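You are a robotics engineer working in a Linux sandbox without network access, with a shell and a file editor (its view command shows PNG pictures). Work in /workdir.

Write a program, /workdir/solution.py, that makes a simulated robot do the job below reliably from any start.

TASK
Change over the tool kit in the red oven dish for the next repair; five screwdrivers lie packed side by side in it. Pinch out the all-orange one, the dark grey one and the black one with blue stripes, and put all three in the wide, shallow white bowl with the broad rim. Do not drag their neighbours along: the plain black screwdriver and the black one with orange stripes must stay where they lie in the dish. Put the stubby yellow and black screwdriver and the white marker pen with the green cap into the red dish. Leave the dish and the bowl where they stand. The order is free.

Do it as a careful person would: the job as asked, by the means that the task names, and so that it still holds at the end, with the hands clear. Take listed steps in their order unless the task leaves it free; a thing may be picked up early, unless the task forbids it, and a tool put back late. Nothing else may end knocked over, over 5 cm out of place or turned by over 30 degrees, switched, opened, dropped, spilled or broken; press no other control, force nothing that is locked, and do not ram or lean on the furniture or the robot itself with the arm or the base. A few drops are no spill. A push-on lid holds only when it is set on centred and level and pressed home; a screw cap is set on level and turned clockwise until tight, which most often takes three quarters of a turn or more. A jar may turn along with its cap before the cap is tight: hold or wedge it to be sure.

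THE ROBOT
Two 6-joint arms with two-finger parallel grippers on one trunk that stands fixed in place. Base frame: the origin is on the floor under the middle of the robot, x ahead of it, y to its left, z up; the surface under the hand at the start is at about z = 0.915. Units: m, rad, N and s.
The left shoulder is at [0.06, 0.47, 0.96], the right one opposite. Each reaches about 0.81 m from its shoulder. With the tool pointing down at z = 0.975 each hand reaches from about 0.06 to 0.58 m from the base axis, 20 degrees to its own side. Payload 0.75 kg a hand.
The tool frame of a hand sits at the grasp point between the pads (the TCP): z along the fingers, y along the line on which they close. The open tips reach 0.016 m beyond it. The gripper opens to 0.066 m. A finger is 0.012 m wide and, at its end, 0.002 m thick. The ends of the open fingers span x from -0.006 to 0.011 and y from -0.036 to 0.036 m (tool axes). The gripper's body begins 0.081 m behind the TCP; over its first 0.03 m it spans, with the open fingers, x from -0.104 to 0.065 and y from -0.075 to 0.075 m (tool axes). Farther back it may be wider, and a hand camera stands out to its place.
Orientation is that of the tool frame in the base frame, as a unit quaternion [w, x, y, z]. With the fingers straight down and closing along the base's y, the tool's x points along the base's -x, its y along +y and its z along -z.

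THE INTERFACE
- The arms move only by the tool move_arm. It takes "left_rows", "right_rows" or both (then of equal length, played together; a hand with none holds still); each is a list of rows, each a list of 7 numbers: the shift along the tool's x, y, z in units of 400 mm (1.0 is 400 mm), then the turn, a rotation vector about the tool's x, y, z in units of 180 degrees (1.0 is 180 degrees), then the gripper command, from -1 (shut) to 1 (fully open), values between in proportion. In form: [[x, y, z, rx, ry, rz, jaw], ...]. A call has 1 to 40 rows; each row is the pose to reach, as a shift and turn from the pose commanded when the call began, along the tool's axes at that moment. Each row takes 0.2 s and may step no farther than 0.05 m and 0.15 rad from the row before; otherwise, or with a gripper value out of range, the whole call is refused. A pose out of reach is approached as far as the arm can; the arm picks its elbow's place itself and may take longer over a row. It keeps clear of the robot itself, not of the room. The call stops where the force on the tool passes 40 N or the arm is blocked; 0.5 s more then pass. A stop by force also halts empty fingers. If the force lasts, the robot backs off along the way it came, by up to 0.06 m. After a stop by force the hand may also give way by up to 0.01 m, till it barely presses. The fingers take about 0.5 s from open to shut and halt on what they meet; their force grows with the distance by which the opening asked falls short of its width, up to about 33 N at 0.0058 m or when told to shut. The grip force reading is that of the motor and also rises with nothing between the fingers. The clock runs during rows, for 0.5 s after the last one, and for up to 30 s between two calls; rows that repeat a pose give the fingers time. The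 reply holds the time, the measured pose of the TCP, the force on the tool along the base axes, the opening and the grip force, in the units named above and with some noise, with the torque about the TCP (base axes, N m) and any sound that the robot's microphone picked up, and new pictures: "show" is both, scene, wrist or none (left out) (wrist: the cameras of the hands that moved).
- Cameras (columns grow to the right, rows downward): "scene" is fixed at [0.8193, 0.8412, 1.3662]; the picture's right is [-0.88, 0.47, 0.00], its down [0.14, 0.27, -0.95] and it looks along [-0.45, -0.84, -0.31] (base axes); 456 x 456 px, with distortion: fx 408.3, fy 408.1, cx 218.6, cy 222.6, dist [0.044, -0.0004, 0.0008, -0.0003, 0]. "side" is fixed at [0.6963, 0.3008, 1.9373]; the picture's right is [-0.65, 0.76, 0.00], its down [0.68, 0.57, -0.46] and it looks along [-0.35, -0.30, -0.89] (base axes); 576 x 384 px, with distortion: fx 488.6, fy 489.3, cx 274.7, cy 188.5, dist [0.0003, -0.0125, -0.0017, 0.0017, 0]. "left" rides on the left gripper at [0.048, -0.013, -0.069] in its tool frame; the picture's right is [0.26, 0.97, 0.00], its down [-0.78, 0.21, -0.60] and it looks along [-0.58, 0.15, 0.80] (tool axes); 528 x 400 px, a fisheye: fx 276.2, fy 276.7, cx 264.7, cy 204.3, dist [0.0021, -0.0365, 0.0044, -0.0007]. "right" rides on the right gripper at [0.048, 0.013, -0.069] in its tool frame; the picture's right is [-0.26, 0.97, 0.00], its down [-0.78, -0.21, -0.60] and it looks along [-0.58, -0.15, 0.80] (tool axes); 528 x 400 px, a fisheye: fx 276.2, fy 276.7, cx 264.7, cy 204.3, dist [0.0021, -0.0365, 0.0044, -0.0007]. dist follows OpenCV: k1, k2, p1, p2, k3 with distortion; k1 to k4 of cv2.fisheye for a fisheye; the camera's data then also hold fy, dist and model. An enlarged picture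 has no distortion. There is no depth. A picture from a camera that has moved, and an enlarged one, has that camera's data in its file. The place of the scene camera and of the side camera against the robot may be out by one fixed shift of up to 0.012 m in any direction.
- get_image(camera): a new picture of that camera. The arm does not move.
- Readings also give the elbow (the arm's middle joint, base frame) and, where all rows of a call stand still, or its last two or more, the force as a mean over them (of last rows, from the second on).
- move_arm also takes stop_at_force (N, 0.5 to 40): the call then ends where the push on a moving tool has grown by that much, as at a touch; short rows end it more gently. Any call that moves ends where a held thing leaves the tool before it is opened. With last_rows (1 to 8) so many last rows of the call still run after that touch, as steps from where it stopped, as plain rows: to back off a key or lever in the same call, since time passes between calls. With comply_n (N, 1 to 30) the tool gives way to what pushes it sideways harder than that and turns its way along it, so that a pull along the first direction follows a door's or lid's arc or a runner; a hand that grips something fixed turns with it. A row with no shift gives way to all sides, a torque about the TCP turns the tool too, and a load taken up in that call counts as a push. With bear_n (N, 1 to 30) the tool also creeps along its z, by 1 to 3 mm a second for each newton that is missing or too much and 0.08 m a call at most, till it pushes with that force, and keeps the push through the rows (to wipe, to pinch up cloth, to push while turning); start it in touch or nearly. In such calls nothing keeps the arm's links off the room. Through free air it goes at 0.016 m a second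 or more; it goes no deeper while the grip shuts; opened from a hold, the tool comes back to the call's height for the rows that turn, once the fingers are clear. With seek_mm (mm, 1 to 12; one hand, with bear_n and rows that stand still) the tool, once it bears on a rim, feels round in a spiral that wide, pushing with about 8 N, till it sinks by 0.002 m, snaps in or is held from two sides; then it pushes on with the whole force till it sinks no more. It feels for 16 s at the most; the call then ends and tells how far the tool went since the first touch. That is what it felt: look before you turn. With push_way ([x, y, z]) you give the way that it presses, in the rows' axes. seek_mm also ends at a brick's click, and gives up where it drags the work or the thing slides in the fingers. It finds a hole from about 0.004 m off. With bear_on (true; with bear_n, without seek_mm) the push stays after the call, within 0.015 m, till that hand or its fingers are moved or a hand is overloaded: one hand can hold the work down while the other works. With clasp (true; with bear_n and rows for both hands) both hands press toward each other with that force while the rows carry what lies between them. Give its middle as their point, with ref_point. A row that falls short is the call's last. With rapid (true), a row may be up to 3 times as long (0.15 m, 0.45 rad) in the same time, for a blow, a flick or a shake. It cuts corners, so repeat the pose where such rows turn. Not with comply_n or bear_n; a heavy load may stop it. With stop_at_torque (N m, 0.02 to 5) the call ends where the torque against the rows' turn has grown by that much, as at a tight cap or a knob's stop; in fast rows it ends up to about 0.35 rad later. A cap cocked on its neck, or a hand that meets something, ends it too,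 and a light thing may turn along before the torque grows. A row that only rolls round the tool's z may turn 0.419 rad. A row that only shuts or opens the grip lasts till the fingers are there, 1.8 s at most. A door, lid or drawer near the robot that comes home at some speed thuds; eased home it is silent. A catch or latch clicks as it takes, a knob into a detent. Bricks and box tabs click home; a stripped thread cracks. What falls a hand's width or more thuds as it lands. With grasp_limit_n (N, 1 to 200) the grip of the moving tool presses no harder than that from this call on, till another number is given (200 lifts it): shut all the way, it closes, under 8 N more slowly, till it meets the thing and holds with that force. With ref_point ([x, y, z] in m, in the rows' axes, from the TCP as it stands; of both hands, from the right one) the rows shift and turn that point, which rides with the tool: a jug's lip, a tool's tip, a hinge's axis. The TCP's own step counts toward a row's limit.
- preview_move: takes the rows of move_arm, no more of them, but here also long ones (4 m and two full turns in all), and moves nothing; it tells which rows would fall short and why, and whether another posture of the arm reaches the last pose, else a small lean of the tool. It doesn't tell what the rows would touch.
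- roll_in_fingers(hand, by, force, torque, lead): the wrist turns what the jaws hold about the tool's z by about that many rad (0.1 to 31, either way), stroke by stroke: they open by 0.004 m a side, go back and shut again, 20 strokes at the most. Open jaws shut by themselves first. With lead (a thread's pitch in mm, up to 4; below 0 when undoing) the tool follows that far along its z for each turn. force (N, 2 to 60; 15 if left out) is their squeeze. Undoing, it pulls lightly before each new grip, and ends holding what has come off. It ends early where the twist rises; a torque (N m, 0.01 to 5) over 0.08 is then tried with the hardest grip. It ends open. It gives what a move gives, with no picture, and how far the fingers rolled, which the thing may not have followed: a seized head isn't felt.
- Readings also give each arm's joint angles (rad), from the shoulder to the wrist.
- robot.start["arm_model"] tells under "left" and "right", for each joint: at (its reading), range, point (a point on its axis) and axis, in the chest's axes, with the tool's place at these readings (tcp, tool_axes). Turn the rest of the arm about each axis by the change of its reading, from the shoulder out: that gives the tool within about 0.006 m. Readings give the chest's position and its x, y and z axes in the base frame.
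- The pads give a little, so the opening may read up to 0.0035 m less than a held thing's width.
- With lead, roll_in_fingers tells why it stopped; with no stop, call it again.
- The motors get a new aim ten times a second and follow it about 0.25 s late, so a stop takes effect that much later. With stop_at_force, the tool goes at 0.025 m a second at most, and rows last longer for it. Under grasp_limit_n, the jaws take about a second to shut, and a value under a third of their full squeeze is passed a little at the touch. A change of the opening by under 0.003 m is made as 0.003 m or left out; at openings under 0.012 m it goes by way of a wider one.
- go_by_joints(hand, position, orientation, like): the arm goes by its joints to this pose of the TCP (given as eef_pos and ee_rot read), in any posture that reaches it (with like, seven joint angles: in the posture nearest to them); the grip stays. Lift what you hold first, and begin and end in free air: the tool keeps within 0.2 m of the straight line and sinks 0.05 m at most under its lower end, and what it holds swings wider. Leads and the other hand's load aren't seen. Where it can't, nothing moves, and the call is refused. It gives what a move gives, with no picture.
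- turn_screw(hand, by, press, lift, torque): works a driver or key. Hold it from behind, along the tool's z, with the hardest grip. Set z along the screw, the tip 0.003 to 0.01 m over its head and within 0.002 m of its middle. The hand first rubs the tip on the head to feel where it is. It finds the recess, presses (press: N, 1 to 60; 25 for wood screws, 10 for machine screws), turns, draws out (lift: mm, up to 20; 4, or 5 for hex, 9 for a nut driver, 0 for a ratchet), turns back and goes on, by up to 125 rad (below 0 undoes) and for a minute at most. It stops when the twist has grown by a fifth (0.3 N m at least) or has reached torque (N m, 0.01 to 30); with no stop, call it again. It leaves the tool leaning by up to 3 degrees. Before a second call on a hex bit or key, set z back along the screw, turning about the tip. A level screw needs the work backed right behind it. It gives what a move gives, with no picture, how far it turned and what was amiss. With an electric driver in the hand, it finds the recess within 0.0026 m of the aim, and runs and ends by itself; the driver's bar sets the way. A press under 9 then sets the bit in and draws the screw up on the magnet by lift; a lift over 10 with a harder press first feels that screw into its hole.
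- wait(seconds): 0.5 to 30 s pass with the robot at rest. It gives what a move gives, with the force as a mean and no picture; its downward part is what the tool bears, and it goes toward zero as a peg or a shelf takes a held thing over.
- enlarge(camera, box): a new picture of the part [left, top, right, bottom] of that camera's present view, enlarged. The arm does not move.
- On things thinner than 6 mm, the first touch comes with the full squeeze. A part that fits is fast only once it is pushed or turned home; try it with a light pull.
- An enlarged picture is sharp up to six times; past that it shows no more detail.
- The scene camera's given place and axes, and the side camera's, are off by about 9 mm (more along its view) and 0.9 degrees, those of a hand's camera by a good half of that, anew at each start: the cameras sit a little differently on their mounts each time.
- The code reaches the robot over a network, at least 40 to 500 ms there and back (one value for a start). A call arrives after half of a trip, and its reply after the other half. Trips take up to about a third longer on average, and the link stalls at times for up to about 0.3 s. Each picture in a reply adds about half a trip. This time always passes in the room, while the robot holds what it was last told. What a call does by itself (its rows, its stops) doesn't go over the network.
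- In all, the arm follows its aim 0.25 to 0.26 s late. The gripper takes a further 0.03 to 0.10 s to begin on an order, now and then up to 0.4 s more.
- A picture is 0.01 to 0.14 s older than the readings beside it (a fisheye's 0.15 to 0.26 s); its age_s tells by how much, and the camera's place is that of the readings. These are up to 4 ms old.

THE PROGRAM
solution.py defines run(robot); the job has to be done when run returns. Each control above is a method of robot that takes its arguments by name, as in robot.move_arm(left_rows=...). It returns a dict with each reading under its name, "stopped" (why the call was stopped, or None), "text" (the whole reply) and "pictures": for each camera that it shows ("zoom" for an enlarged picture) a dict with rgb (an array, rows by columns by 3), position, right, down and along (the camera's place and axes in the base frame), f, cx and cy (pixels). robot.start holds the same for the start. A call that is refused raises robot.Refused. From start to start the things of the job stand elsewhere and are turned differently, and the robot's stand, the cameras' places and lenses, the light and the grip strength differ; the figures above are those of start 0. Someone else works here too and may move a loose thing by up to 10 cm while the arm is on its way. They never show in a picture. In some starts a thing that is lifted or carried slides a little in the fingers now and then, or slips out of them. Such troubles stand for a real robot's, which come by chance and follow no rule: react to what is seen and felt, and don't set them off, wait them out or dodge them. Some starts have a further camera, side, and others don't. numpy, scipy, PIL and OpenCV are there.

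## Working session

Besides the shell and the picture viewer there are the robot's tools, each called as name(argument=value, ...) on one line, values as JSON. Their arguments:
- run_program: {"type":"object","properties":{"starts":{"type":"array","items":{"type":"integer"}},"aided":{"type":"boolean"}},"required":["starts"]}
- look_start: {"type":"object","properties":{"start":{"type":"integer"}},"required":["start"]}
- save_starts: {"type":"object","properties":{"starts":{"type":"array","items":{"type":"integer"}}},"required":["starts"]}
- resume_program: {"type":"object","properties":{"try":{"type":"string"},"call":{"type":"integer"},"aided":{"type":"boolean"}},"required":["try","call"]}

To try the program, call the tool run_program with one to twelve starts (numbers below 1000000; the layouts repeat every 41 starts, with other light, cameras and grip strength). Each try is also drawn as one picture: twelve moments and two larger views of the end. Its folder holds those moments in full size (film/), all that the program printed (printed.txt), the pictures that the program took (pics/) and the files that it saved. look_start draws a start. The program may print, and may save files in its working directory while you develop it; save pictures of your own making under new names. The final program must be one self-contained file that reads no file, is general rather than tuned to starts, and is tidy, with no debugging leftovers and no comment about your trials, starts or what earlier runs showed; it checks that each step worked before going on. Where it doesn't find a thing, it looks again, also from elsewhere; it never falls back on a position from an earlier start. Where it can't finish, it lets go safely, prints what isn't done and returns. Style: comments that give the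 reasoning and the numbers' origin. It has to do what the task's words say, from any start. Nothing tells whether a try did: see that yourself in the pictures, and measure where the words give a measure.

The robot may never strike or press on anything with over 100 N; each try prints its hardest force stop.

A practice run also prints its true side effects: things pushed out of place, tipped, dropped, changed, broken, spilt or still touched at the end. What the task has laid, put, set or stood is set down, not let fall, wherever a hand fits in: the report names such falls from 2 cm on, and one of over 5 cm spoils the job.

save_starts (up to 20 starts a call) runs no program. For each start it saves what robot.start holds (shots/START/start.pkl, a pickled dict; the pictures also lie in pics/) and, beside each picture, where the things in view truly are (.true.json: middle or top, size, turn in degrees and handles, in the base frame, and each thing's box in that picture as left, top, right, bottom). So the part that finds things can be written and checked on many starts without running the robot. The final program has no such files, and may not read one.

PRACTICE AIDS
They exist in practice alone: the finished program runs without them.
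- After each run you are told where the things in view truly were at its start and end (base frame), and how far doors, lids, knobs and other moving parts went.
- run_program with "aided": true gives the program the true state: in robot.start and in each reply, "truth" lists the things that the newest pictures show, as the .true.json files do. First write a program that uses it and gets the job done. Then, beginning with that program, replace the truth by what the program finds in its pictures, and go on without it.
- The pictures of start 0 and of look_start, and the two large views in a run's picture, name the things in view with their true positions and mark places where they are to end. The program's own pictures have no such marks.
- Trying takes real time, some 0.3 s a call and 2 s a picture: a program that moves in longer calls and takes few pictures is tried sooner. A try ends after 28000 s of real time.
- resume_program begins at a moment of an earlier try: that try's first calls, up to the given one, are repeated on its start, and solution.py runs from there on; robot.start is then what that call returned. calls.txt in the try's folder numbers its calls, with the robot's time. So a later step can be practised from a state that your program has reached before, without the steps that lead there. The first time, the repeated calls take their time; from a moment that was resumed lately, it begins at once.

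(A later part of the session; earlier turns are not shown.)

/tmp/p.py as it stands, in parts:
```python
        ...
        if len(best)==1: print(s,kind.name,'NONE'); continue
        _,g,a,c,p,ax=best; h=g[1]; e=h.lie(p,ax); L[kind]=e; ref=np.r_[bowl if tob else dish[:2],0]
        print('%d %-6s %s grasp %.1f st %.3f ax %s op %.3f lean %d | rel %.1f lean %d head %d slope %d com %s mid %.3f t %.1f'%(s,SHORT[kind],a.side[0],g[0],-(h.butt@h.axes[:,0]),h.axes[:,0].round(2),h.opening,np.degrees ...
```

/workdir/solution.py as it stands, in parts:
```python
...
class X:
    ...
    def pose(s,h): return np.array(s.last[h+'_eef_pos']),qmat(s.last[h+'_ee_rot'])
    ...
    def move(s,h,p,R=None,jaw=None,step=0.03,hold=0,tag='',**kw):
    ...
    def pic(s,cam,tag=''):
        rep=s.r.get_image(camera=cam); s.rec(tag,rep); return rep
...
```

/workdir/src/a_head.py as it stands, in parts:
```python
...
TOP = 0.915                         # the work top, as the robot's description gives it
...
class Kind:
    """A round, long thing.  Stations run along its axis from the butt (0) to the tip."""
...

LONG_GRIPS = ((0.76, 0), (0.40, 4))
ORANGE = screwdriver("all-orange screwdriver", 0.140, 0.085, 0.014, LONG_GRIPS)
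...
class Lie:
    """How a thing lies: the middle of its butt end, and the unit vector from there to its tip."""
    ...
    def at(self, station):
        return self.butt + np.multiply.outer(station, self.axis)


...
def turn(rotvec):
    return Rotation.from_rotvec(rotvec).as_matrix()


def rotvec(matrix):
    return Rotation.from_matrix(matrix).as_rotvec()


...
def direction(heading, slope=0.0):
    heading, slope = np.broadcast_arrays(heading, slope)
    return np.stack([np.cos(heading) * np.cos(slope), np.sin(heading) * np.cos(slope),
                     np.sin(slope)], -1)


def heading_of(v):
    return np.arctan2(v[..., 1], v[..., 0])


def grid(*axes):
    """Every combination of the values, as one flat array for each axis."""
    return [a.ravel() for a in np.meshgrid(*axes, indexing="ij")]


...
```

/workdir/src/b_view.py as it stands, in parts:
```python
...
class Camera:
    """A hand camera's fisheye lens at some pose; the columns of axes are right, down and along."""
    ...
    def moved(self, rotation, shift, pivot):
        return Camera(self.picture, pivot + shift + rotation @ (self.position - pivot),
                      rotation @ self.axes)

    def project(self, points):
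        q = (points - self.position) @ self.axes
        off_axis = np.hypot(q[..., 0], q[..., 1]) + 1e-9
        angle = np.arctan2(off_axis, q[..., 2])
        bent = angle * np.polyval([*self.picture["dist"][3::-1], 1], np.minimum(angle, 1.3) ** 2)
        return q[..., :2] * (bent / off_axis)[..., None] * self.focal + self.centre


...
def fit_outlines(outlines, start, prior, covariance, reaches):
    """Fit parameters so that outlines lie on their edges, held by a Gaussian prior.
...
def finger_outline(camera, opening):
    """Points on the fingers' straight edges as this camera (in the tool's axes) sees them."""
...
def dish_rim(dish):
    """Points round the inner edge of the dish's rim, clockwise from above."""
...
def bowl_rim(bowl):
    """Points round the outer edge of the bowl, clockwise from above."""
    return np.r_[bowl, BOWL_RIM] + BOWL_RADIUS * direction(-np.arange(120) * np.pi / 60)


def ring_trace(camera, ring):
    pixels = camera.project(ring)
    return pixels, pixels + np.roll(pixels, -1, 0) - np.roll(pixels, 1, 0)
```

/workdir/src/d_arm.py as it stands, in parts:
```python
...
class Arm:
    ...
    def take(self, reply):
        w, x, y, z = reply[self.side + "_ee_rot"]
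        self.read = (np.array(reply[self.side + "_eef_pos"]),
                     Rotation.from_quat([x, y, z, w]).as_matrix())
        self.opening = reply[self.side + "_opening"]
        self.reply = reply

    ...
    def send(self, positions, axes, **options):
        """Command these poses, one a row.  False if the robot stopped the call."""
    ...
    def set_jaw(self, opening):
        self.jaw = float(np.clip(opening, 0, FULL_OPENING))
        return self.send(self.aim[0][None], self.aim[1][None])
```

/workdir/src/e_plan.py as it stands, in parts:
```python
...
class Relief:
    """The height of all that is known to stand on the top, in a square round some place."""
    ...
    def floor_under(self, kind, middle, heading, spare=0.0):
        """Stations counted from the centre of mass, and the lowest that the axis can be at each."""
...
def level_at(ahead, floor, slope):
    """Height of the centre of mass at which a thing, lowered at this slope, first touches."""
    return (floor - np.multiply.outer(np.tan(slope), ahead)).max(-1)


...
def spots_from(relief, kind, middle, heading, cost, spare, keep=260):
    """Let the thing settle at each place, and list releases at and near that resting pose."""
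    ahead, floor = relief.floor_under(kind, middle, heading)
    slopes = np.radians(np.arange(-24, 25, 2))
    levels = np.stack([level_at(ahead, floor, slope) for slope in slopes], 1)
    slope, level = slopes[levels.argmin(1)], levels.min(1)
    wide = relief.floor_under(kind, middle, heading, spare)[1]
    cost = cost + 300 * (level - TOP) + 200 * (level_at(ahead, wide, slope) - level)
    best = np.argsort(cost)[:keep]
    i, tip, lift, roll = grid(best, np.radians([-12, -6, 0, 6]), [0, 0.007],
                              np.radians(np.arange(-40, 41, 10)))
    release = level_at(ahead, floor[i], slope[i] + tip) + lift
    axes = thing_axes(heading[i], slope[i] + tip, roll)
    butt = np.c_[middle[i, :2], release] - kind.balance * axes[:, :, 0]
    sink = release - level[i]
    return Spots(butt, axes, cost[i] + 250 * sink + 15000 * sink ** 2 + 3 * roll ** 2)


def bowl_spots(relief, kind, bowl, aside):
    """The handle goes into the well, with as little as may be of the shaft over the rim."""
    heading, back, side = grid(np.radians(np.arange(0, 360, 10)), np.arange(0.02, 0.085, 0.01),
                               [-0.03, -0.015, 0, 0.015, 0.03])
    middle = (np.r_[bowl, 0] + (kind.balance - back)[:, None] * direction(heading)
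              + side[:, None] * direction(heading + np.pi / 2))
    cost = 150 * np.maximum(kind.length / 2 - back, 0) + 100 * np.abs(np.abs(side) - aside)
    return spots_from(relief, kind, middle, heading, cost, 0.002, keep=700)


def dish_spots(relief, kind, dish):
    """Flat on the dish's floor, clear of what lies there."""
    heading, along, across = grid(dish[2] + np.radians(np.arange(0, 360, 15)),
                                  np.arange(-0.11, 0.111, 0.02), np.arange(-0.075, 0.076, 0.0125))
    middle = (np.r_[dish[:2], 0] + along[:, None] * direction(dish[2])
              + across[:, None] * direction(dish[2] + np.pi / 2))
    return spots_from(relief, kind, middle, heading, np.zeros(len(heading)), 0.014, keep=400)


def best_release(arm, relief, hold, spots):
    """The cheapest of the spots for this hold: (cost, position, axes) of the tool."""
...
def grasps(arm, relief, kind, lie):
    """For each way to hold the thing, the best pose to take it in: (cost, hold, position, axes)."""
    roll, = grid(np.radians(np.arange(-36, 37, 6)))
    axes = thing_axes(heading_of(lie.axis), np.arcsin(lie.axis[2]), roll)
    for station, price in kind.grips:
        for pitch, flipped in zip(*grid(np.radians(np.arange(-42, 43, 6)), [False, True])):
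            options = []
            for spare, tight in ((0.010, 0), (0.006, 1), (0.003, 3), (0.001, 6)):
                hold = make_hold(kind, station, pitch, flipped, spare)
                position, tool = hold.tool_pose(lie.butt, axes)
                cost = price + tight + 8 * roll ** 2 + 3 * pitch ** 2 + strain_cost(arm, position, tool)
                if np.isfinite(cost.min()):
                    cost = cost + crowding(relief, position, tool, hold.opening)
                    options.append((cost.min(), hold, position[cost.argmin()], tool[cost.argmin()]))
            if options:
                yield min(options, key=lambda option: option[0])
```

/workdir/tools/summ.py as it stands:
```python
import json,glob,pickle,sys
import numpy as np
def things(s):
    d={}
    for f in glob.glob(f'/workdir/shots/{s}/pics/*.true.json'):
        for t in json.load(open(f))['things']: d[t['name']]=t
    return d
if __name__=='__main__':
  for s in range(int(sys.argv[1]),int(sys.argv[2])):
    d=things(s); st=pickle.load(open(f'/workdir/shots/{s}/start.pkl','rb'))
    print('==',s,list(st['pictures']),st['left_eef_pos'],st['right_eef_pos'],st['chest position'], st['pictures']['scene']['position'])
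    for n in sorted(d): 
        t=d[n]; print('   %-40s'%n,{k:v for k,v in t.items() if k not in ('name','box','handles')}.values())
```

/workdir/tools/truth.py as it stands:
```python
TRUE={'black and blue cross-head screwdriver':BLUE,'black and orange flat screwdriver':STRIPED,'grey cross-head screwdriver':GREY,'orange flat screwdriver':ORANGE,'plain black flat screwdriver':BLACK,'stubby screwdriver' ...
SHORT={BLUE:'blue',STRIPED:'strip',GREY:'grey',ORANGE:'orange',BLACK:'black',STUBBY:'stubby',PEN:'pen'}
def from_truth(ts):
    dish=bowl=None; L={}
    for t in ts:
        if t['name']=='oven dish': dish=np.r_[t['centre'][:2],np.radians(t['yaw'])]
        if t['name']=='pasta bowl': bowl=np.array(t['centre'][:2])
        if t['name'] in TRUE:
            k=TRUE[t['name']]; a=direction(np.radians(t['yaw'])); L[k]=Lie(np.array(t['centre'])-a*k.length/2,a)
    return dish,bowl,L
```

```bash
cd /workdir && df -h . | tail -1 && du -sh runs shots && cat tools/rim.py tools/fing.py tools/cam.py && ls runs/005_start0 runs/005_start0/pics | head -30 && python - <<'E'
import pickle
L=pickle.load(open('runs/005_start0/log.pkl','rb'))
for tag,r in L: print(tag, list(r.get('pictures',{}).keys()))
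r=L[-1][1]; print(r.keys())
p=[r for t,r in L if r.get('pictures')][-1]['pictures']
for k,v in p.items(): print(k,{a:b for a,b in v.items() if a!='rgb'})
E
```

```text
/dev/vda        252G  1.8G   80G   3% /
162M	runs
188M	shots
from cam import *
def rrect(a,b,r,n=240):
    # rounded rectangle: points and tangents (long axis = local x)
    P=[];T=[]
    segs=[]
    per=4*(a-r)+4*(b-r)+2*np.pi*r
    for k,(sx,sy) in enumerate([(1,1),(-1,1),(-1,-1),(1,-1)]):
        ang=(k+(np.arange(12)+.5)/12)*np.pi/2
        N=np.c_[np.cos(ang),np.sin(ang)]; P.append([sx*(a-r),sy*(b-r)]+r*N); T.append(N)
    for s in (1,-1):
        t=np.linspace(-1,1,54); P.append(np.c_[t*(a-r),s*b+0*t]); T.append(np.c_[0*t,s+0*t])
        t=np.linspace(-1,1,36); P.append(np.c_[s*a+0*t,t*(b-r)]); T.append(np.c_[s+0*t,0*t])
    return np.vstack(P),np.vstack(T)
def redness(rgb):
    f=rgb.astype(np.float32); return (f[...,0]-f[...,1]-np.maximum(f[...,1]-f[...,2],0)*0.7)
def samp(img,uv):
    sh=uv.shape[:-1]; m=uv.reshape(-1,sh[-1],2).astype(np.float32)
    return cv2.remap(img,m[...,0],m[...,1],cv2.INTER_LINEAR,borderValue=np.nan).reshape(sh+img.shape[2:])
def fit(cam,D,shape,free_shape=False,ranges=(30,20,12,8,5,3,3),mode='inner',sig=(0.08,0.02)):
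    red=redness(cam.rgb); G=cam.rgb[...,1].astype(np.float32)
    def model(x):
        c=cam.moved(x[:3],x[3:6]); P,N=rrect(*(shape+x[6:9])); 
        W=lambda P:np.c_[D[0]+P[:,1],D[1]-P[:,0],np.full(len(P),0.975)]
        return c.proj(W(P)),c.proj(W(P+N*1e-3)),c.proj(W(P+N@[[0,1],[-1,0]]*1e-3))
    x=np.zeros(9); S=np.r_[[sig[0]]*3,[sig[1]]*3,[0.01 if free_shape else 1e-7]*3]
    for L in ranges:
        u,un,ut=model(x); t=ut-u; n=t@[[0,1],[-1,0]]; n/=np.linalg.norm(n,axis=1,keepdims=True)+1e-9; n*=np.sign(((un-u)*n).sum(1))[:,None]
        s=np.arange(-L-3,L+3.01,0.5); pr=samp(red,u[:,None]+s[None,:,None]*n[:,None]); g=samp(G,u[:,None]+s[None,:,None]*n[:,None])
        gr=np.nan_to_num(np.roll(pr,-2,1)-np.roll(pr,2,1)); ok=(np.roll(g,6,1)>90)&(np.roll(pr,6,1)<20); gr=gr*ok; gr[:,:6]=0; gr[:,-6:]=0
        k=np.argmax(np.minimum(gr,40)*1.0+0.1*gr-np.abs(s)*10/L,1); i=np.arange(len(k)); k=np.clip(k,1,len(s)-2)
        for _ in range(3): k=np.clip(k+np.argmax(np.c_[gr[i,k-1],gr[i,k],gr[i,k+1]],1)-1,1,len(s)-2)
        a,b,c=gr[i,k-1],gr[i,k],gr[i,k+1]; d=s[k]+0.5*np.clip(0.5*(a-c)/np.minimum(a-2*b+c,-1e-6),-1,1)
        good=b>15; tgt=u+d[:,None]*n
        for _ in range(3):
            u0=model(x)[0]; r=((tgt-u0)*n).sum(1)
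            J=np.stack([((model(x+e*1e-5)[0]-u0)*n).sum(1)/1e-5 for e in np.eye(9)],1)
            w=good/(1+(r/(L/4))**2)**2/ (max(1,L/3))**2
            H=J.T@(w[:,None]*J)+np.diag(1/S**2); x=x+np.linalg.solve(H,J.T@(w*r)-x/S**2)
    inl=good&(np.abs(r)<1)
    fit.H=(J.T@(w[:,None]*J))[:6,:6]; return x,inl.sum(),np.sqrt(np.mean(r[inl]**2)) if inl.any() else 9,np.sqrt(np.diag(np.linalg.inv(H))),model(x)[0],inl
import sys,os; sys.path.insert(0,'tools')
from rim import *
from base import qmat
from scipy.optimize import least_squares
from scipy import sparse
def toolcam(rep,h):
    c=Cam(rep['pictures'][h]); p=np.array(rep[h+'_eef_pos']); R=qmat(rep[h+'_ee_rot'])
    c.t=R.T@(c.t-p); c.R=R.T@c.R; return c
SH=np.array([0.007,-0.004,0.002,0.016, 0.02,0.017,-0.017,-0.012,0.022,0.0,0.0])
def verts(sh,side,op):
    xn,xf,t,zt,Xn,Xno,Xf,Xfo,T,y0,y1=sh; zk=-0.035
    V=np.array([[xn,y0,zt],[xn,y0+t,zt],[xf,y0,zt],[xf,y0+t,zt],[Xn,y1,zk],[Xno,T,zk],[Xf,y1,zk],[Xfo,T,zk]])
    V[:,1]=side*(V[:,1]+op/2); return V
def edges(c,V):
    Q=(V-c.t)@c.R; m=(Q[:,:2]/Q[:,2:]).astype(np.float32); h=cv2.convexHull(m*1000,returnPoints=False)[:,0]
    W=[];E=[]
    for a,b in zip(h,np.roll(h,-1)):
        if a>=4 and b>=4: continue
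        n=max(1,int(np.linalg.norm(V[a]-V[b])/0.0015))
        for f in (np.arange(n)+.5)/n:
            w=np.zeros(8); w[a]=1-f; w[b]=f; W.append(w); e=np.zeros(8); e[a]=-1; e[b]=1; E.append(e)
    return np.array(W),np.array(E)
def measure(c,sh,op,L):
    g=np.log(c.rgb.max(2).astype(np.float32)+20); out=[]
    for side in (-1,1):
        V=verts(sh,side,op); W,E=edges(c,V); u=c.proj(W@V); t=c.proj(W@V+1e-3*E@V)-u; n=t@[[0,-1],[1,0]]; n/=np.linalg.norm(n,axis=1,keepdims=True)
        s=np.arange(-L-2,L+2.01,.5); pr=samp(g,u[:,None]+s[None,:,None]*n[:,None]); pr=np.exp(pr)
        gr=np.nan_to_num(np.roll(pr,-2,1)-np.roll(pr,2,1))*(np.roll(pr,5,1)<110); gr[:,:4]=0; gr[:,-4:]=0
        k=np.clip(np.argmax(gr,1),1,len(s)-2); i=np.arange(len(k)); a,b,cc=gr[i,k-1],gr[i,k],gr[i,k+1]; d=s[k]+0.5*np.clip(0.5*(a-cc)/np.minimum(a-2*b+cc,-1e-6),-1,1)
        ok=b>25; out.append((side,W[ok],(u+d[:,None]*n)[ok],n[ok]))
    return out
def resid(c,sh,op,ms): return np.concatenate([((c.proj(W@verts(sh,side,op))-u)*n).sum(1) for side,W,u,n in ms])
if __name__=='__main__':
    groups=[]
    for s in sorted(int(x) for x in os.listdir('shots')):
        st=pickle.load(open(f'shots/{s}/start.pkl','rb'))
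        for h in ('left','right'):
            g=[(toolcam(st,h),st[h+'_opening'])]
            if s<4:
                for f in [f'runs/005_start{s}']+(['runs/004_start0'] if s==0 else []):
                    g+=[(toolcam(r,h),r[h+'_opening']) for t,r in pickle.load(open(f+'/log.pkl','rb')) if h in r['pictures'] and 0.01<r[h+'_opening']<0.06]
            groups.append(g)
    sh=SH.copy(); M=np.zeros((len(groups),6)); S=np.r_[[.006]*3,[.003]*3]
    for L in (30,20,12,6,4,3,3):
        MS=[[measure(c.moved(m[:3],m[3:]),sh,op,L) for c,op in g] for g,m in zip(groups,M)]
        for it in range(3):
            A=np.diag(1/np.array([.003,.003,.001,.0003]+[.005]*5+[.001,.002])**2); b=A@(SH-sh); keep=[]; rr=[]
            for g,m,ms in zip(groups,M,MS):
                f=lambda z:np.concatenate([resid(c.moved(z[:3],z[3:6]),z[6:],op,k) for (c,op),k in zip(g,ms)])
                z=np.r_[m,sh]; r=f(z); J=np.stack([(f(z+e*1e-6)-r)/1e-6 for e in np.eye(17)],1); w=1/(1+(r/(L/4))**2)**2/max(1,L/3)**2
                H=J.T@(w[:,None]*J); gr=-J.T@(w*r); H[:6,:6]+=np.diag(1/S**2); gr[:6]-=m/S**2
                Hi=np.linalg.inv(H[:6,:6]); keep.append((Hi,H[:6,6:],gr[:6])); A+=H[6:,6:]-H[6:,:6]@Hi@H[:6,6:]; b+=gr[6:]-H[6:,:6]@Hi@gr[:6]; rr.append(np.median(np.abs(r)))
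            d=np.linalg.solve(A,b)*(L<15); sh+=d
            for m,(Hi,B,g6) in zip(M,keep): m+=Hi@(g6-B@d)
        print(L,sh*1e3,'med',np.round(np.percentile(rr,[50,90,100]),2))
    print('mean L',M[::2].mean(0)*1e3,'\nmean R',M[1::2].mean(0)*1e3,'\nsd',M.std(0)*1e3); print(M[1:8:2]*1e3)
    ims=[]
    for gi,k in ((1,0),(1,1),(3,0),(10,0)):
        c,op=groups[gi][k]; c=c.moved(M[gi,:3],M[gi,3:]); im=cv2.resize(c.rgb,None,fx=1.5,fy=1.5)
        for side in (-1,1):
            V=verts(sh,side,op); W,E=edges(c,V)
            for u in c.proj(W@V): cv2.circle(im,tuple(((u+.5)*1.5).astype(int)),1,(0,255,0),-1)
        ims.append(im[120:,:,::-1].copy())
    from mont import mont; mont(ims,'view/a.png',2)
import numpy as np, cv2, json, pickle
from scipy.spatial.transform import Rotation as Rot
np.set_printoptions(precision=4,suppress=True,linewidth=160)
class Cam:
    def __init__(s,p):
        s.d=p; s.rgb=p.get('rgb'); s.t=np.array(p['position'],float)
        R=np.array([p['right'],p['down'],p['along']],float).T
        u,_,v=np.linalg.svd(R); s.R=u@v
        s.f=np.array([p['f'],p.get('fy',p['f'])]); s.c=np.array([p['cx'],p['cy']]); s.model=p.get('model'); s.k=np.array(p.get('dist',[0]*5),float)
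    def moved(s,w,dt):
        c=Cam.__new__(Cam); c.__dict__=dict(s.__dict__); c.R=Rot.from_rotvec(w).as_matrix()@s.R; c.t=s.t+dt; return c
    def proj(s,P):
        Q=(np.asarray(P)-s.t)@s.R
        if s.model=='fisheye':
            r=np.hypot(Q[...,0],Q[...,1])+1e-12; th=np.arctan2(r,Q[...,2]); t2=th*th; k=s.k
            td=th*(1+t2*(k[0]+t2*(k[1]+t2*(k[2]+t2*k[3]))))
            td=np.where(th>1.3,10,td)
            return Q[...,:2]*(td/r)[...,None]*s.f+s.c
        z=np.maximum(Q[...,2],1e-3); x=Q[...,0]/z; y=Q[...,1]/z; r2=x*x+y*y; k=s.k
        g=1+r2*(k[0]+r2*(k[1]+r2*k[4])); g=np.where(r2>2,10,g)
        return np.stack([x*g+2*k[2]*x*y+k[3]*(r2+2*x*x),y*g+k[2]*(r2+2*y*y)+2*k[3]*x*y],-1)*s.f+s.c
    def ray(s,uv):
        m=(np.asarray(uv,float)-s.c)/s.f
        if s.model=='fisheye':
            td=np.linalg.norm(m,axis=-1)+1e-12; th=td.copy(); k=s.k
            for _ in range(12):
                t2=th*th; th=td/(1+t2*(k[0]+t2*(k[1]+t2*(k[2]+t2*k[3]))))
            Q=np.concatenate([m*(np.sin(th)/td)[...,None],np.cos(th)[...,None]],-1)
        else:
            n=m.copy()
            for _ in range(8):
                r2=(n*n).sum(-1,keepdims=True); n=m/(1+r2*(s.k[0]+r2*s.k[1]))
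            Q=np.concatenate([n,np.ones_like(n[...,:1])],-1); Q/=np.linalg.norm(Q,axis=-1,keepdims=True)
        return Q@s.R.T
    def onz(s,uv,z):
        r=s.ray(uv); return s.t+r*((z-s.t[2])/r[...,2])[...,None]
    def top(s,z,x0,x1,y0,y1,res,img=None):
        X,Y=np.meshgrid(np.arange(x0,x1,res),np.arange(y0,y1,res),indexing='ij')
        uv=s.proj(np.stack([X,Y,np.full_like(X,z)],-1)).astype(np.float32)
        return cv2.remap(s.rgb if img is None else img,uv[...,0],uv[...,1],cv2.INTER_LINEAR)
def loadpic(path):
    p=json.load(open(path+'.json')); p['rgb']=cv2.imread(path+'.png')[...,::-1].copy(); return Cam(p)
def save(n,rgb): cv2.imwrite(n,rgb[...,::-1])
runs/005_start0:
calls.txt
film
film.png
log.pkl
pics
printed.txt
solution.py

runs/005_start0/pics:
000_left.json
000_left.png
000_right.json
000_right.png
000_scene.json
000_scene.png
000_side.json
000_side.png
002_zoom.json
002_zoom.png
003_zoom.json
003_zoom.png
004_zoom.json
004_zoom.png
005_zoom.json
005_zoom.png
006_zoom.json
006_zoom.png
007_zoom.json
007_zoom.png
start ['scene', 'right', 'left', 'side']
 []
oven dish ['zoom']
grey cross-head screwdriver ['zoom']
pasta bowl ['zoom']
marker pen ['zoom']
stubby screwdriver ['zoom']
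pasta bowl ['zoom']
oven dish ['zoom']
r ['right']
r ['right']
r ['right']
r ['right']
r ['right']
r ['right']
r ['right']
r ['right']
r ['right']
r ['right']
r ['right']
rb ['right']
rb ['right']
rs ['right']
 []
lp ['left']
lp ['left']
l ['left']
l ['left']
l ['left']
dict_keys(['stopped', 'text', 'time_s', 'left_eef_pos', 'left_ee_rot', 'left_force', 'left_mean force', 'left_wrist_torque', 'left_opening', 'left_grip_force', 'left_joint angles', 'left_elbow', 'right_eef_pos', 'right_ee_rot', 'right_force', 'right_mean force', 'right_wrist_torque', 'right_opening', 'right_grip_force', 'right_joint angles', 'right_elbow', "left joints allow a turn about the tool's z of", 'chest position', 'chest axes', 'truth', 'pictures'])
left {'position': array([0.2898, 0.1098, 1.2142]), 'right': array([ 0.5104,  0.8579, -0.0589]), 'down': array([ 0.5928, -0.3014,  0.7469]), 'along': array([ 0.6229, -0.4161, -0.6625]), 'f': 276.2, 'cx': 264.7, 'cy': 204.3, 'fy': 276.7, 'dist': array([ 0.0021, -0.0365,  0.0044, -0.0007]), 'model': 'fisheye', 'age_s': 0.232}
```

```bash
cd /workdir && python - <<'E'
import re
s=open('src/e_plan.py').read()
old=s[s.index('def bowl_spots'):s.index('def dish_spots')]
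new='''def bowl_spots(relief, kind, bowl, aside):
    """The handle goes down into the well, as far across as leaves least of the shaft outside."""
    heading, back, side = grid(np.radians(np.arange(0, 360, 10)), np.arange(0.02, 0.061, 0.01),
                               np.arange(-0.04, 0.041, 0.01))
    middle = (np.r_[bowl, 0] + (kind.balance - back)[:, None] * direction(heading)
              + side[:, None] * direction(heading + np.pi / 2))
    cost = 100 * (0.06 - back) + 100 * np.abs(np.abs(side) - aside)
    return spots_from(relief, kind, middle, heading, cost, 0.002, keep=1000)


'''
s=s.replace(old,new)
s=s.replace("cost = cost + 300 * (level - TOP) + 200","cost = cost + 500 * (level - level.min()) + 200")
s=s.replace("np.radians([-12, -6, 0, 6]), [0, 0.007],\n                              np.radians(np.arange(-40, 41, 10)))","np.radians([-15, -10, -5, 0, 5]), [0, 0.007],\n                              np.radians(np.arange(-30, 31, 10)))")
s=s.replace("np.arange(-42, 43, 6)","np.arange(-45, 46, 5)")
open('src/e_plan.py','w').write(s)
s=open('src/a_head.py').read()
s=s.replace("LONG_GRIPS = ((0.76, 0), (0.40, 4))","LONG_GRIPS = ((0.76, 0), (0.40, 4), (1.16, 0))")
open('src/a_head.py','w').write(s)
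s=open('/tmp/p.py').read()
s=s.replace("L[kind]=e;","a_,f_=goal.floor_under(kind,e.at(kind.balance)[None],heading_of(e.axis)[None]); sl=np.radians(np.arange(-24,25,1)); lv=np.array([level_at(a_,f_,x)[0] for x in sl]); sink=e.at(kind.balance)[2]-lv.min(); d=direction(heading_of(e.axis),sl[lv.argmin()]); L[kind]=Lie(np.r_[e.at(kind.balance)[:2],lv.min()]-kind.balance*d,d);").replace("time.time()-t0))","time.time()-t0),'sink %.3f'%sink)")
open('/tmp/p.py','w').write(s)
E
cp /tmp/p.py tools/plan_test.py; python tools/plan_test.py 0 1 26 30 32 37 38
```

```text
0 blue   r grasp 2.5 st 0.116 ax [ 0.82 -0.   -0.57] op 0.026 lean 36 | rel 2.2 lean 34 head -140 slope 5 com [-0.005 -0.004  0.952] mid 0.040 t 1.1 sink 0.000
0 grey   r grasp 1.1 st 0.111 ax [ 0.82 -0.   -0.57] op 0.026 lean 34 | rel 5.8 lean 34 head -140 slope 2 com [-0.02   0.023  0.959] mid 0.039 t 1.2 sink 0.000
0 orange r grasp 1.1 st 0.100 ax [ 0.82 -0.   -0.57] op 0.026 lean 34 | rel 7.5 lean 40 head -130 slope 6 com [ 0.029 -0.027  0.954] mid 0.045 t 1.3 sink 0.001
0 stubby r grasp 0.1 st 0.025 ax [-1.    0.   -0.09] op 0.052 lean 4 | rel 0.0 lean 11 head -60 slope -6 com [-0.013  0.01   0.936] mid 0.007 t 0.5 sink 0.000
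0 pen    l grasp 1.1 st 0.063 ax [-0.82  0.    0.57] op 0.037 lean 34 | rel 5.5 lean 45 head -45 slope 6 com [ 0.    -0.07   0.938] mid 0.068 t 2.0 sink 0.000
1 blue   r grasp 2.5 st 0.116 ax [ 0.82 -0.   -0.57] op 0.026 lean 36 | rel 1.5 lean 30 head -149 slope 6 com [-0.006 -0.004  0.951] mid 0.040 t 1.2 sink 0.000
1 grey   r grasp 1.1 st 0.111 ax [ 0.82 -0.   -0.57] op 0.026 lean 34 | rel 5.9 lean 32 head -150 slope 3 com [ 0.015 -0.026  0.958] mid 0.039 t 1.4 sink 0.000
1 orange r grasp 1.1 st 0.100 ax [ 0.82 -0.   -0.57] op 0.026 lean 34 | rel 6.9 lean 34 head -150 slope 6 com [-0.022  0.034  0.954] mid 0.045 t 1.6 sink 0.001
1 stubby r grasp 0.0 st 0.018 ax [ 1.   -0.   -0.09] op 0.052 lean 4 | rel 0.0 lean 11 head -75 slope -6 com [ 0.    -0.07   0.936] mid 0.081 t 0.6 sink 0.000
1 pen    l grasp 0.0 st 0.071 ax [-1.    0.    0.09] op 0.037 lean 4 | rel 0.0 lean 4 head -105 slope 0 com [-0.013  0.05   0.93 ] mid 0.054 t 0.6 sink 0.000
26 blue   l grasp 8.7 st 0.115 ax [ 0.91 -0.   -0.42] op 0.012 lean 38 | rel 7.6 lean 37 head 110 slope 1 com [-0.012  0.003  0.961] mid 0.041 t 0.9 sink 0.008
26 grey   l grasp 3.0 st 0.116 ax [-0.94  0.   -0.34] op 0.018 lean 23 | rel 10.4 lean 34 head 99 slope 1 com [-0.039 -0.007  0.966] mid 0.047 t 1.0 sink 0.007
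26 orange l grasp 3.8 st 0.099 ax [ 0.87 -0.   -0.5 ] op 0.018 lean 32 | rel 13.3 lean 46 head 119 slope -6 com [0.03  0.008 0.968] mid 0.032 t 1.2 sink 0.014
26 stubby r grasp 9.9 st 0.028 ax [-0.77  0.   -0.64] op 0.044 lean 41 | rel 0.0 lean 45 head -90 slope -6 com [-0.013  0.03   0.936] mid 0.023 t 0.4 sink 0.000
26 pen    l grasp 0.0 st 0.065 ax [ 1.   -0.   -0.09] op 0.037 lean 4 | rel 2.4 lean 4 head 45 slope 0 com [-0.025 -0.07   0.93 ] mid 0.077 t 0.6 sink 0.000
30 blue   l grasp 8.7 st 0.115 ax [ 0.91 -0.   -0.42] op 0.012 lean 38 | rel 3.7 lean 34 head 180 slope 6 com [-0.007 -0.     0.951] mid 0.040 t 0.9 sink 0.000
30 grey   l grasp 3.0 st 0.116 ax [-0.94  0.   -0.34] op 0.018 lean 23 | rel 6.4 lean 32 head -170 slope 6 com [-0.006  0.029  0.958] mid 0.039 t 1.1 sink 0.000
30 orange l grasp 3.8 st 0.099 ax [ 0.87 -0.   -0.5 ] op 0.018 lean 32 | rel 10.6 lean 43 head 170 slope -3 com [ 0.001 -0.041  0.964] mid 0.041 t 1.4 sink 0.006
30 stubby r grasp 0.1 st 0.016 ax [ 0.98 -0.    0.17] op 0.052 lean 10 | rel 0.0 lean 4 head 105 slope -6 com [-0.013 -0.07   0.936] mid 0.061 t 0.4 sink 0.000
30 pen    l grasp 0.0 st 0.071 ax [-1.    0.    0.09] op 0.037 lean 4 | rel 0.0 lean 4 head -105 slope 0 com [-0.013  0.05   0.93 ] mid 0.054 t 0.6 sink 0.000
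32 blue   r grasp 5.3 st 0.117 ax [ 0.77 -0.   -0.64] op 0.018 lean 43 | rel 2.2 lean 38 head -170 slope 6 com [-0.007 -0.001  0.951] mid 0.040 t 0.8 sink 0.000
32 grey   r grasp 2.6 st 0.111 ax [ 0.77 -0.   -0.64] op 0.026 lean 39 | rel 6.7 lean 37 head -170 slope 1 com [ 0.005 -0.03   0.959] mid 0.039 t 0.9 sink 0.000
32 orange r grasp 2.6 st 0.100 ax [ 0.77 -0.   -0.64] op 0.026 lean 39 | rel 8.8 lean 47 head 180 slope 0 com [-0.002  0.04   0.959] mid 0.045 t 1.0 sink 0.006
32 stubby r grasp 1.9 st 0.021 ax [-0.87  0.    0.5 ] op 0.052 lean 30 | rel 0.0 lean 24 head 90 slope -5 com [-0.025 -0.05   0.936] mid 0.046 t 0.4 sink 0.000
32 pen    l grasp 0.6 st 0.066 ax [-0.91  0.    0.42] op 0.037 lean 25 | rel 0.8 lean 24 head -75 slope 0 com [-0.013  0.05   0.93 ] mid 0.054 t 0.6 sink 0.000
37 blue   r grasp 5.3 st 0.117 ax [ 0.77 -0.   -0.64] op 0.018 lean 43 | rel 2.0 lean 38 head -130 slope 6 com [-0.004 -0.005  0.952] mid 0.040 t 0.7 sink 0.000
37 grey   r grasp 1.1 st 0.111 ax [ 0.82 -0.   -0.57] op 0.026 lean 34 | rel 7.6 lean 37 head -120 slope 9 com [-0.026  0.015  0.961] mid 0.039 t 0.8 sink 0.005
37 orange r grasp 2.6 st 0.100 ax [ 0.77 -0.   -0.64] op 0.026 lean 39 | rel 9.4 lean 41 head -130 slope 8 com [ 0.023 -0.035  0.957] mid 0.050 t 1.0 sink 0.007
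37 stubby r grasp 47.6 st 0.023 ax [ 0.71 -0.   -0.71] op 0.038 lean 55 | rel 0.0 lean 51 head -75 slope -6 com [-0.013  0.03   0.936] mid 0.021 t 0.4 sink 0.000
37 pen    l grasp 3.6 st 0.039 ax [ 0.91 -0.    0.42] op 0.037 lean 24 | rel 13.9 lean 32 head -90 slope -9 com [0.012 0.05  0.941] mid 0.054 t 0.8 sink 0.011
38 blue   r grasp 2.5 st 0.116 ax [ 0.82 -0.   -0.57] op 0.026 lean 36 | rel 4.6 lean 34 head -170 slope 6 com [-0.007 -0.001  0.951] mid 0.040 t 0.7 sink 0.000
38 grey   r grasp 1.1 st 0.111 ax [ 0.82 -0.   -0.57] op 0.026 lean 34 | rel 7.0 lean 34 head -170 slope 2 com [ 0.005 -0.03   0.959] mid 0.039 t 0.9 sink 0.000
38 orange r grasp 2.6 st 0.100 ax [ 0.77 -0.   -0.64] op 0.026 lean 39 | rel 8.8 lean 41 head -170 slope 8 com [-0.019  0.037  0.957] mid 0.050 t 1.0 sink 0.007
38 stubby r grasp 1.2 st 0.027 ax [-0.82  0.   -0.57] op 0.052 lean 34 | rel 0.0 lean 41 head -60 slope -5 com [-0.013  0.01   0.936] mid 0.007 t 0.4 sink 0.000
38 pen    l grasp 1.1 st 0.063 ax [-0.82  0.    0.57] op 0.037 lean 34 | rel 5.5 lean 45 head -45 slope 6 com [ 0.    -0.07   0.938] mid 0.068 t 1.2 sink 0.000
```

```bash
cd /workdir && cat > tools/build.sh <<'E'
#!/bin/sh
# build.sh [extra dev files...] : src/*.py (+ extras) -> solution.py
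cd /workdir && cat src/*.py "$@" | python -c "
import sys; open('solution.py','w').write(sys.stdin.read().rstrip()+'\n')"
python -m py_compile solution.py && wc -l solution.py
E
chmod +x tools/build.sh
cat > tools/devlog.py <<'E'


import pickle as _pickle, traceback as _tb, time as _time
class _Logged:
    def __init__(s, robot):
        s._r = robot; s.start = robot.start; s.Refused = robot.Refused
        s.log = [('start', {}, robot.start)]
    def __getattr__(s, name):
        f = getattr(s._r, name)
        def call(**kw):
            r = f(**kw); s.log.append((name, kw, r))
            if r.get('stopped'): note('STOP', name, r['stopped'])
            return r
        return call
_notes = []
_LOG = [None]
def note(*a):
    np.set_printoptions(precision=4, suppress=True, linewidth=200)
    n = len(_LOG[0].log) - 1 if _LOG[0] else 0
    _notes.append('%3d ' % n + ' '.join(('%.4f' % x) if isinstance(x, (float, np.floating)) else str(x) for x in a))
_run = run
def run(robot):
    r = _LOG[0] = _Logged(robot); t0 = _time.process_time()
    try:
        _run(r)
    except Exception:
        note(_tb.format_exc()); print('CRASH', _tb.format_exc()[-400:])
    note('cpu', _time.process_time() - t0)
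    open('notes.txt', 'w').write('\n'.join(_notes) + '\n')
    _pickle.dump(r.log, open('log.pkl', 'wb'))
E
cat > tools/t1.py <<'E'


GRIP = 1.16
def redness(rgb):
    r, g, b = np.moveaxis(rgb.astype(np.float32), -1, 0)
    return r - g - 0.7 * np.maximum(g - b, 0)

def tool_camera(arm, picture):
    p, r = arm.read
    u, _, v = np.linalg.svd(np.stack([picture[k] for k in ("right", "down", "along")], 1))
    return Camera(picture, r.T @ (picture["position"] - p), r.T @ u @ v)

def calibrate(arm, picture):
    cam = tool_camera(arm, picture)
    lit = -np.minimum(picture["rgb"].max(2).astype(np.float32), 140)
    for reaches in ((30, 20, 12), (6, 4, 3)):
        pts, ahead = finger_outline(cam.moved(turn(arm.mount[:3]), arm.mount[3:], cam.position), arm.opening)
        def trace(x):
            c = cam.moved(turn(x[:3]), x[3:], cam.position)
            return c.project(pts), c.project(ahead)
        arm.mount, cov, hits = fit_outlines([(trace, lit, 20)], arm.mount, np.zeros(6), np.diag([.006] * 3 + [.004] * 3) ** 2, reaches)
    note(arm.side, 'mount', arm.mount, hits, len(pts))

class T:
    def __init__(s, robot):
        s.robot = robot; s.arms = {h: Arm(robot, h) for h in ('left', 'right')}
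        s.dish, s.bowl, s.L = from_truth(robot.start['truth'])
        for h, a in s.arms.items(): calibrate(a, robot.start['pictures'][h]); a.cov = np.diag([.05] * 3 + [.01] * 3) ** 2
    def look(s, arm, tag=''):
        rep = s.robot.get_image(camera=arm.side); arm.take(rep); pic = rep['pictures'][arm.side]
        c = tool_camera(arm, pic); c = c.moved(turn(arm.mount[:3]), arm.mount[3:], c.position)
        c = c.moved(arm.read[1], arm.read[0], np.zeros(3))
        at = lambda x: c.moved(turn(x[:3]), x[3:], arm.read[0])
        D = dish_rim(s.dish); B = bowl_rim(s.bowl)
        O = [(lambda x: ring_trace(at(x), D), -redness(pic['rgb']), 15)]
        big = arm.cov[0, 0] > .001
        if not big: O.append((lambda x: ring_trace(at(x), B), pic['rgb'][..., 2].astype(np.float32), 8))
        cov = arm.cov + np.diag([.012] * 3 + [.004] * 3) ** 2
        arm.error, arm.cov, hits = fit_outlines(O, arm.error, arm.error, cov, (30, 20, 12, 8, 5, 3, 3) if big else (14, 9, 5, 3, 3))
        note('look', tag, arm.side, 'err', arm.error * 1e3, 'sd', np.sqrt(np.diag(arm.cov)) * 1e3, hits)
        s.truth = {t['name']: t for t in rep['truth']}
        return rep
    def tell(s, tag, names=None):
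        for n, t in s.truth.items():
            if n in TRUE and (names is None or TRUE[n] in names): note('   ', tag, SHORT[TRUE[n]], t['centre'], t['yaw'], t.get('tilt'), t.get('foot_top_z'))
    def carry(s, arm, p, r, z=1.06):
        a = arm.pose
        if a[0][2] < z - .01: arm.move(np.r_[a[0][:2], z], a[1], within=.02)
        arm.move(np.r_[p[:2], max(z, p[2])], r, within=.02)
        arm.move(p, r)
    def do(s, kind):
        lie = s.L.pop(kind); tob = kind in (BLUE, GREY, ORANGE)
        rel = Relief(lie.at(kind.balance), s.dish, s.bowl, s.L); goal = Relief(s.bowl if tob else s.dish, s.dish, s.bowl, s.L)
        sp = bowl_spots(goal, kind, s.bowl, 0 if kind is BLUE else 0.03) if tob else dish_spots(goal, kind, s.dish)
        k2 = Kind(kind.name, kind.stations, kind.radii, kind.balance, ((kind.stations[5] * GRIP, 0),)) if tob else kind
        G = sorted([(g, a) for a in s.arms.values() for g in grasps(a, rel, k2, lie)], key=lambda g: g[0][0]); best = (np.inf,)
        for g, a in G:
            if g[0] + sp.cost.min() > best[0]: break
            c, p, ax = best_release(a, goal, g[1], sp)
            if c + g[0] < best[0]: best = (c + g[0], g, a, c, p, ax)
        _, (cost, hold, P, R), arm, c, p, ax = best
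        note('==', SHORT[kind], arm.side, 'cost', cost, c, 'axis', hold.axes[:, 0], 'op', hold.opening, P, 'release', p)
        for o in s.arms.values():
            if o is not arm: s.park(o)
        arm.jaw = hold.opening
        s.carry(arm, P + .07 * UP, R); s.look(arm, 'hover'); s.tell('hover', [kind])
        now = from_truth(s.truth.values())[2].get(kind)
        if now is not None and np.linalg.norm(now.butt - lie.butt) > .004:
            note('MOVED', now.butt - lie.butt); s.L[kind] = now; return s.do(kind)
        arm.move(P + .03 * UP, R, step=.015, within=.004); s.look(arm, 'mid'); note('off', arm.pose[0] - P - .03 * UP)
        arm.move(P, R, step=.01, within=.003); s.look(arm, 'at'); note('off', arm.pose[0] - P, rotvec(arm.pose[1] @ R.T), arm.reply[arm.side + '_force']); s.tell('at', None if tob else [kind])
        arm.set_jaw(0); note('shut', arm.opening, arm.reply[arm.side + '_grip_force'])
        arm.move(P + .025 * UP, R, step=.01, within=.01); s.look(arm, 'lifted'); note('op', arm.opening, 'exp', hold.lie(*arm.pose).at(kind.length / 2)); s.tell('lifted', None if tob else [kind])
        s.carry(arm, p + .05 * UP, ax); s.look(arm, 'over'); note('op', arm.opening, 'exp', hold.lie(*arm.pose).at(kind.length / 2)); s.tell('over', [kind])
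        arm.move(p, ax, step=.01, within=.004); s.look(arm, 'down'); note('off', arm.pose[0] - p, 'exp', hold.lie(*arm.pose).at(kind.length / 2)); s.tell('down', [kind])
        arm.set_jaw(hold.opening); s.look(arm, 'open'); s.tell('open', [kind])
        arm.move(p + .1 * UP, ax, step=.015, within=.02); s.look(arm, 'after'); s.tell('after')
        for n, t in s.truth.items():
            if n in TRUE and TRUE[n] in (BLUE, GREY, ORANGE, STUBBY, PEN) and (TRUE[n] in s.done or TRUE[n] is kind):
                k = TRUE[n]; a = direction(np.radians(t['yaw']), np.radians(8 * (k in (BLUE, GREY, ORANGE)))); s.L[k] = Lie(np.array(t['centre']) - a * k.length / 2, a)
        s.done.append(kind)
    def park(s, arm):
        sg = 1 if arm.side == 'left' else -1
        P = np.array([.28, sg * .42, 1.16])
        if np.linalg.norm(arm.pose[0] - P) > .08: s.carry(arm, P, DOWNWARD, 1.14)

def run(robot):
    t = T(robot); t.done = []
    t.look(t.arms['right'], 'first')
    a = t.arms['left']; a.error = t.arms['right'].error * [-1, 1, -1, 0, 0, 0]
    for kind in (BLUE, GREY, ORANGE, STUBBY, PEN): t.do(kind)
E
tools/build.sh tools/truth.py tools/t1.py tools/devlog.py
```

```text
713 solution.py
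```

run_program(starts=[0], aided=true)

```text
start 0: the program ran to its end; ended at 0 s after 1 calls; force stops 0; side effects: none; picture: runs/007_start0/film.png
truly, at the start (base frame, m): grey cross-head screwdriver middle [0.432, -0.07, 0.936], turned -90.0 degrees; pasta bowl middle [0.67, -0.08, 0.937], turned -90.0 degrees; black and blue cross-head screwdriver middle [0.5, -0.08, 0.937], turned -90.0 degrees; orange flat screwdriver middle [0.397, -0.065, 0.935], turned -90.0 degrees; stubby screwdriver middle [0.589, -0.304, 0.931], turned 156.0 degrees; oven dish middle [0.43, -0.08, 0.945], turned -90.0 degrees; marker pen middle [0.357, 0.218, 0.924], turned 66.0 degrees; plain black flat screwdriver middle [0.362, -0.07, 0.936], turned -90.0 degrees; black and orange flat screwdriver middle [0.466, -0.078, 0.935], turned -90.0 degrees; long cross-head screwdriver middle [0.578, 0.563, 0.928], turned -87.0 degrees; probe thermometer middle [0.625, 0.555, 0.923], turned -90.0 degrees
truly, at the end (base frame, m): grey cross-head screwdriver middle [0.432, -0.07, 0.936], turned -90.0 degrees; pasta bowl middle [0.67, -0.08, 0.937], turned -90.0 degrees; black and blue cross-head screwdriver middle [0.5, -0.08, 0.937], turned -90.0 degrees; orange flat screwdriver middle [0.397, -0.065, 0.935], turned -90.0 degrees; stubby screwdriver middle [0.589, -0.304, 0.931], turned 156.0 degrees; oven dish middle [0.43, -0.08, 0.945], turned -90.0 degrees; marker pen middle [0.357, 0.218, 0.924], turned 66.0 degrees; plain black flat screwdriver middle [0.362, -0.07, 0.936], turned -90.0 degrees; black and orange flat screwdriver middle [0.466, -0.078, 0.935], turned -90.0 degrees; long cross-head screwdriver middle [0.578, 0.563, 0.928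], turned -87.0 degrees; probe thermometer middle [0.625, 0.555, 0.923], turned -90.0 degrees
CRASH '], 'first')
    ~~~~~~^^^^^^^^^^^^^^^^^^^^^^^^^^
  File "solution.py", line 622, in look
    rep = s.robot.get_image(camera=arm.side); arm.take(rep); pic = rep['pictures'][arm.side]
                                              ~~~~~~~~^^^^^
  File "solution.py", line 283, in take
    w, x, y, z = reply[self.side + "_ee_rot"]
                 ~~~~~^^^^^^^^^^^^^^^^^^^^^^^
KeyError: 'right_ee_rot'
```

```bash
cd /workdir && python - <<'E'
import pickle
L=pickle.load(open('runs/007_start0/log.pkl','rb')); print(L[1][2].keys(), L[1][2]['text'][:300])
s=open('tools/t1.py').read()
s=s.replace("rep = s.robot.get_image(camera=arm.side); arm.take(rep); pic","arm.send(arm.aim[0][None], arm.aim[1][None], show='wrist'); rep = arm.reply; pic")
open('tools/t1.py','w').write(s)
E
tools/build.sh tools/truth.py tools/t1.py tools/devlog.py
```

```text
dict_keys(['stopped', 'text', 'taken', 'truth', 'pictures']) taken
713 solution.py
```

run_program(starts=[0], aided=true)

```text
start 0: the program ran to its end; ended at 189 s after 147 calls; force stops 3, the hardest at 40 N; side effects: none; picture: runs/008_start0/film.png
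truly, at the start (base frame, m): grey cross-head screwdriver middle [0.432, -0.07, 0.936], turned -90.0 degrees; pasta bowl middle [0.67, -0.08, 0.937], turned -90.0 degrees; black and blue cross-head screwdriver middle [0.5, -0.08, 0.937], turned -90.0 degrees; orange flat screwdriver middle [0.397, -0.065, 0.935], turned -90.0 degrees; stubby screwdriver middle [0.589, -0.304, 0.931], turned 156.0 degrees; oven dish middle [0.43, -0.08, 0.945], turned -90.0 degrees; marker pen middle [0.357, 0.218, 0.924], turned 66.0 degrees; plain black flat screwdriver middle [0.362, -0.07, 0.936], turned -90.0 degrees; black and orange flat screwdriver middle [0.466, -0.078, 0.935], turned -90.0 degrees; long cross-head screwdriver middle [0.578, 0.563, 0.928], turned -87.0 degrees; probe thermometer middle [0.625, 0.555, 0.923], turned -90.0 degrees
truly, at the end (base frame, m): grey cross-head screwdriver middle [0.671, -0.129, 0.952], turned -121.0 degrees; pasta bowl middle [0.67, -0.08, 0.937], turned -90.0 degrees; black and blue cross-head screwdriver middle [0.644, -0.119, 0.953], turned -121.0 degrees; orange flat screwdriver middle [0.626, -0.091, 0.949], turned -122.0 degrees; stubby screwdriver middle [0.412, -0.158, 0.935], turned 31.0 degrees; oven dish middle [0.43, -0.08, 0.945], turned -90.0 degrees; marker pen middle [0.423, -0.028, 0.93], turned -75.0 degrees; plain black flat screwdriver middle [0.37, -0.07, 0.934], turned -90.0 degrees; black and orange flat screwdriver middle [0.47, -0.078, 0.933], turned -91.0 degrees; red probe middle [0.639, 0.145, 0.921], turned -180.0 degrees; multimeter dial middle [0.629, 0.22, 0.95], turned to -60.0 degrees (shut -60.0, open 60.0); multimeter middle [0.65, 0.22, 0.93], turned -90.0 degrees; centre left drawer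 middle [0.487, 0.182, 0.752], slid to 0.0 (shut 0.0, open 0.42); centre right drawer middle [0.487, -0.241, 0.752], slid to 0.0 (shut 0.0, open 0.42); red test lead middle [0.767, 0.116, 0.917]; black probe middle [0.639, 0.295, 0.921], turned 180.0 degrees
truly, parts that move: centre right drawer slides from 0 (shut) to 420 (open) mm: 0 at the start, 0 to 0 on the way, 0 at the end; multimeter dial turns from -60 (shut) to 60 (open) degrees: -60 at the start, -60 to -60 on the way, -60 at the end; centre left drawer slides from 0 (shut) to 420 (open) mm: 0 at the start, 0 to 0 on the way, 0 at the end
```

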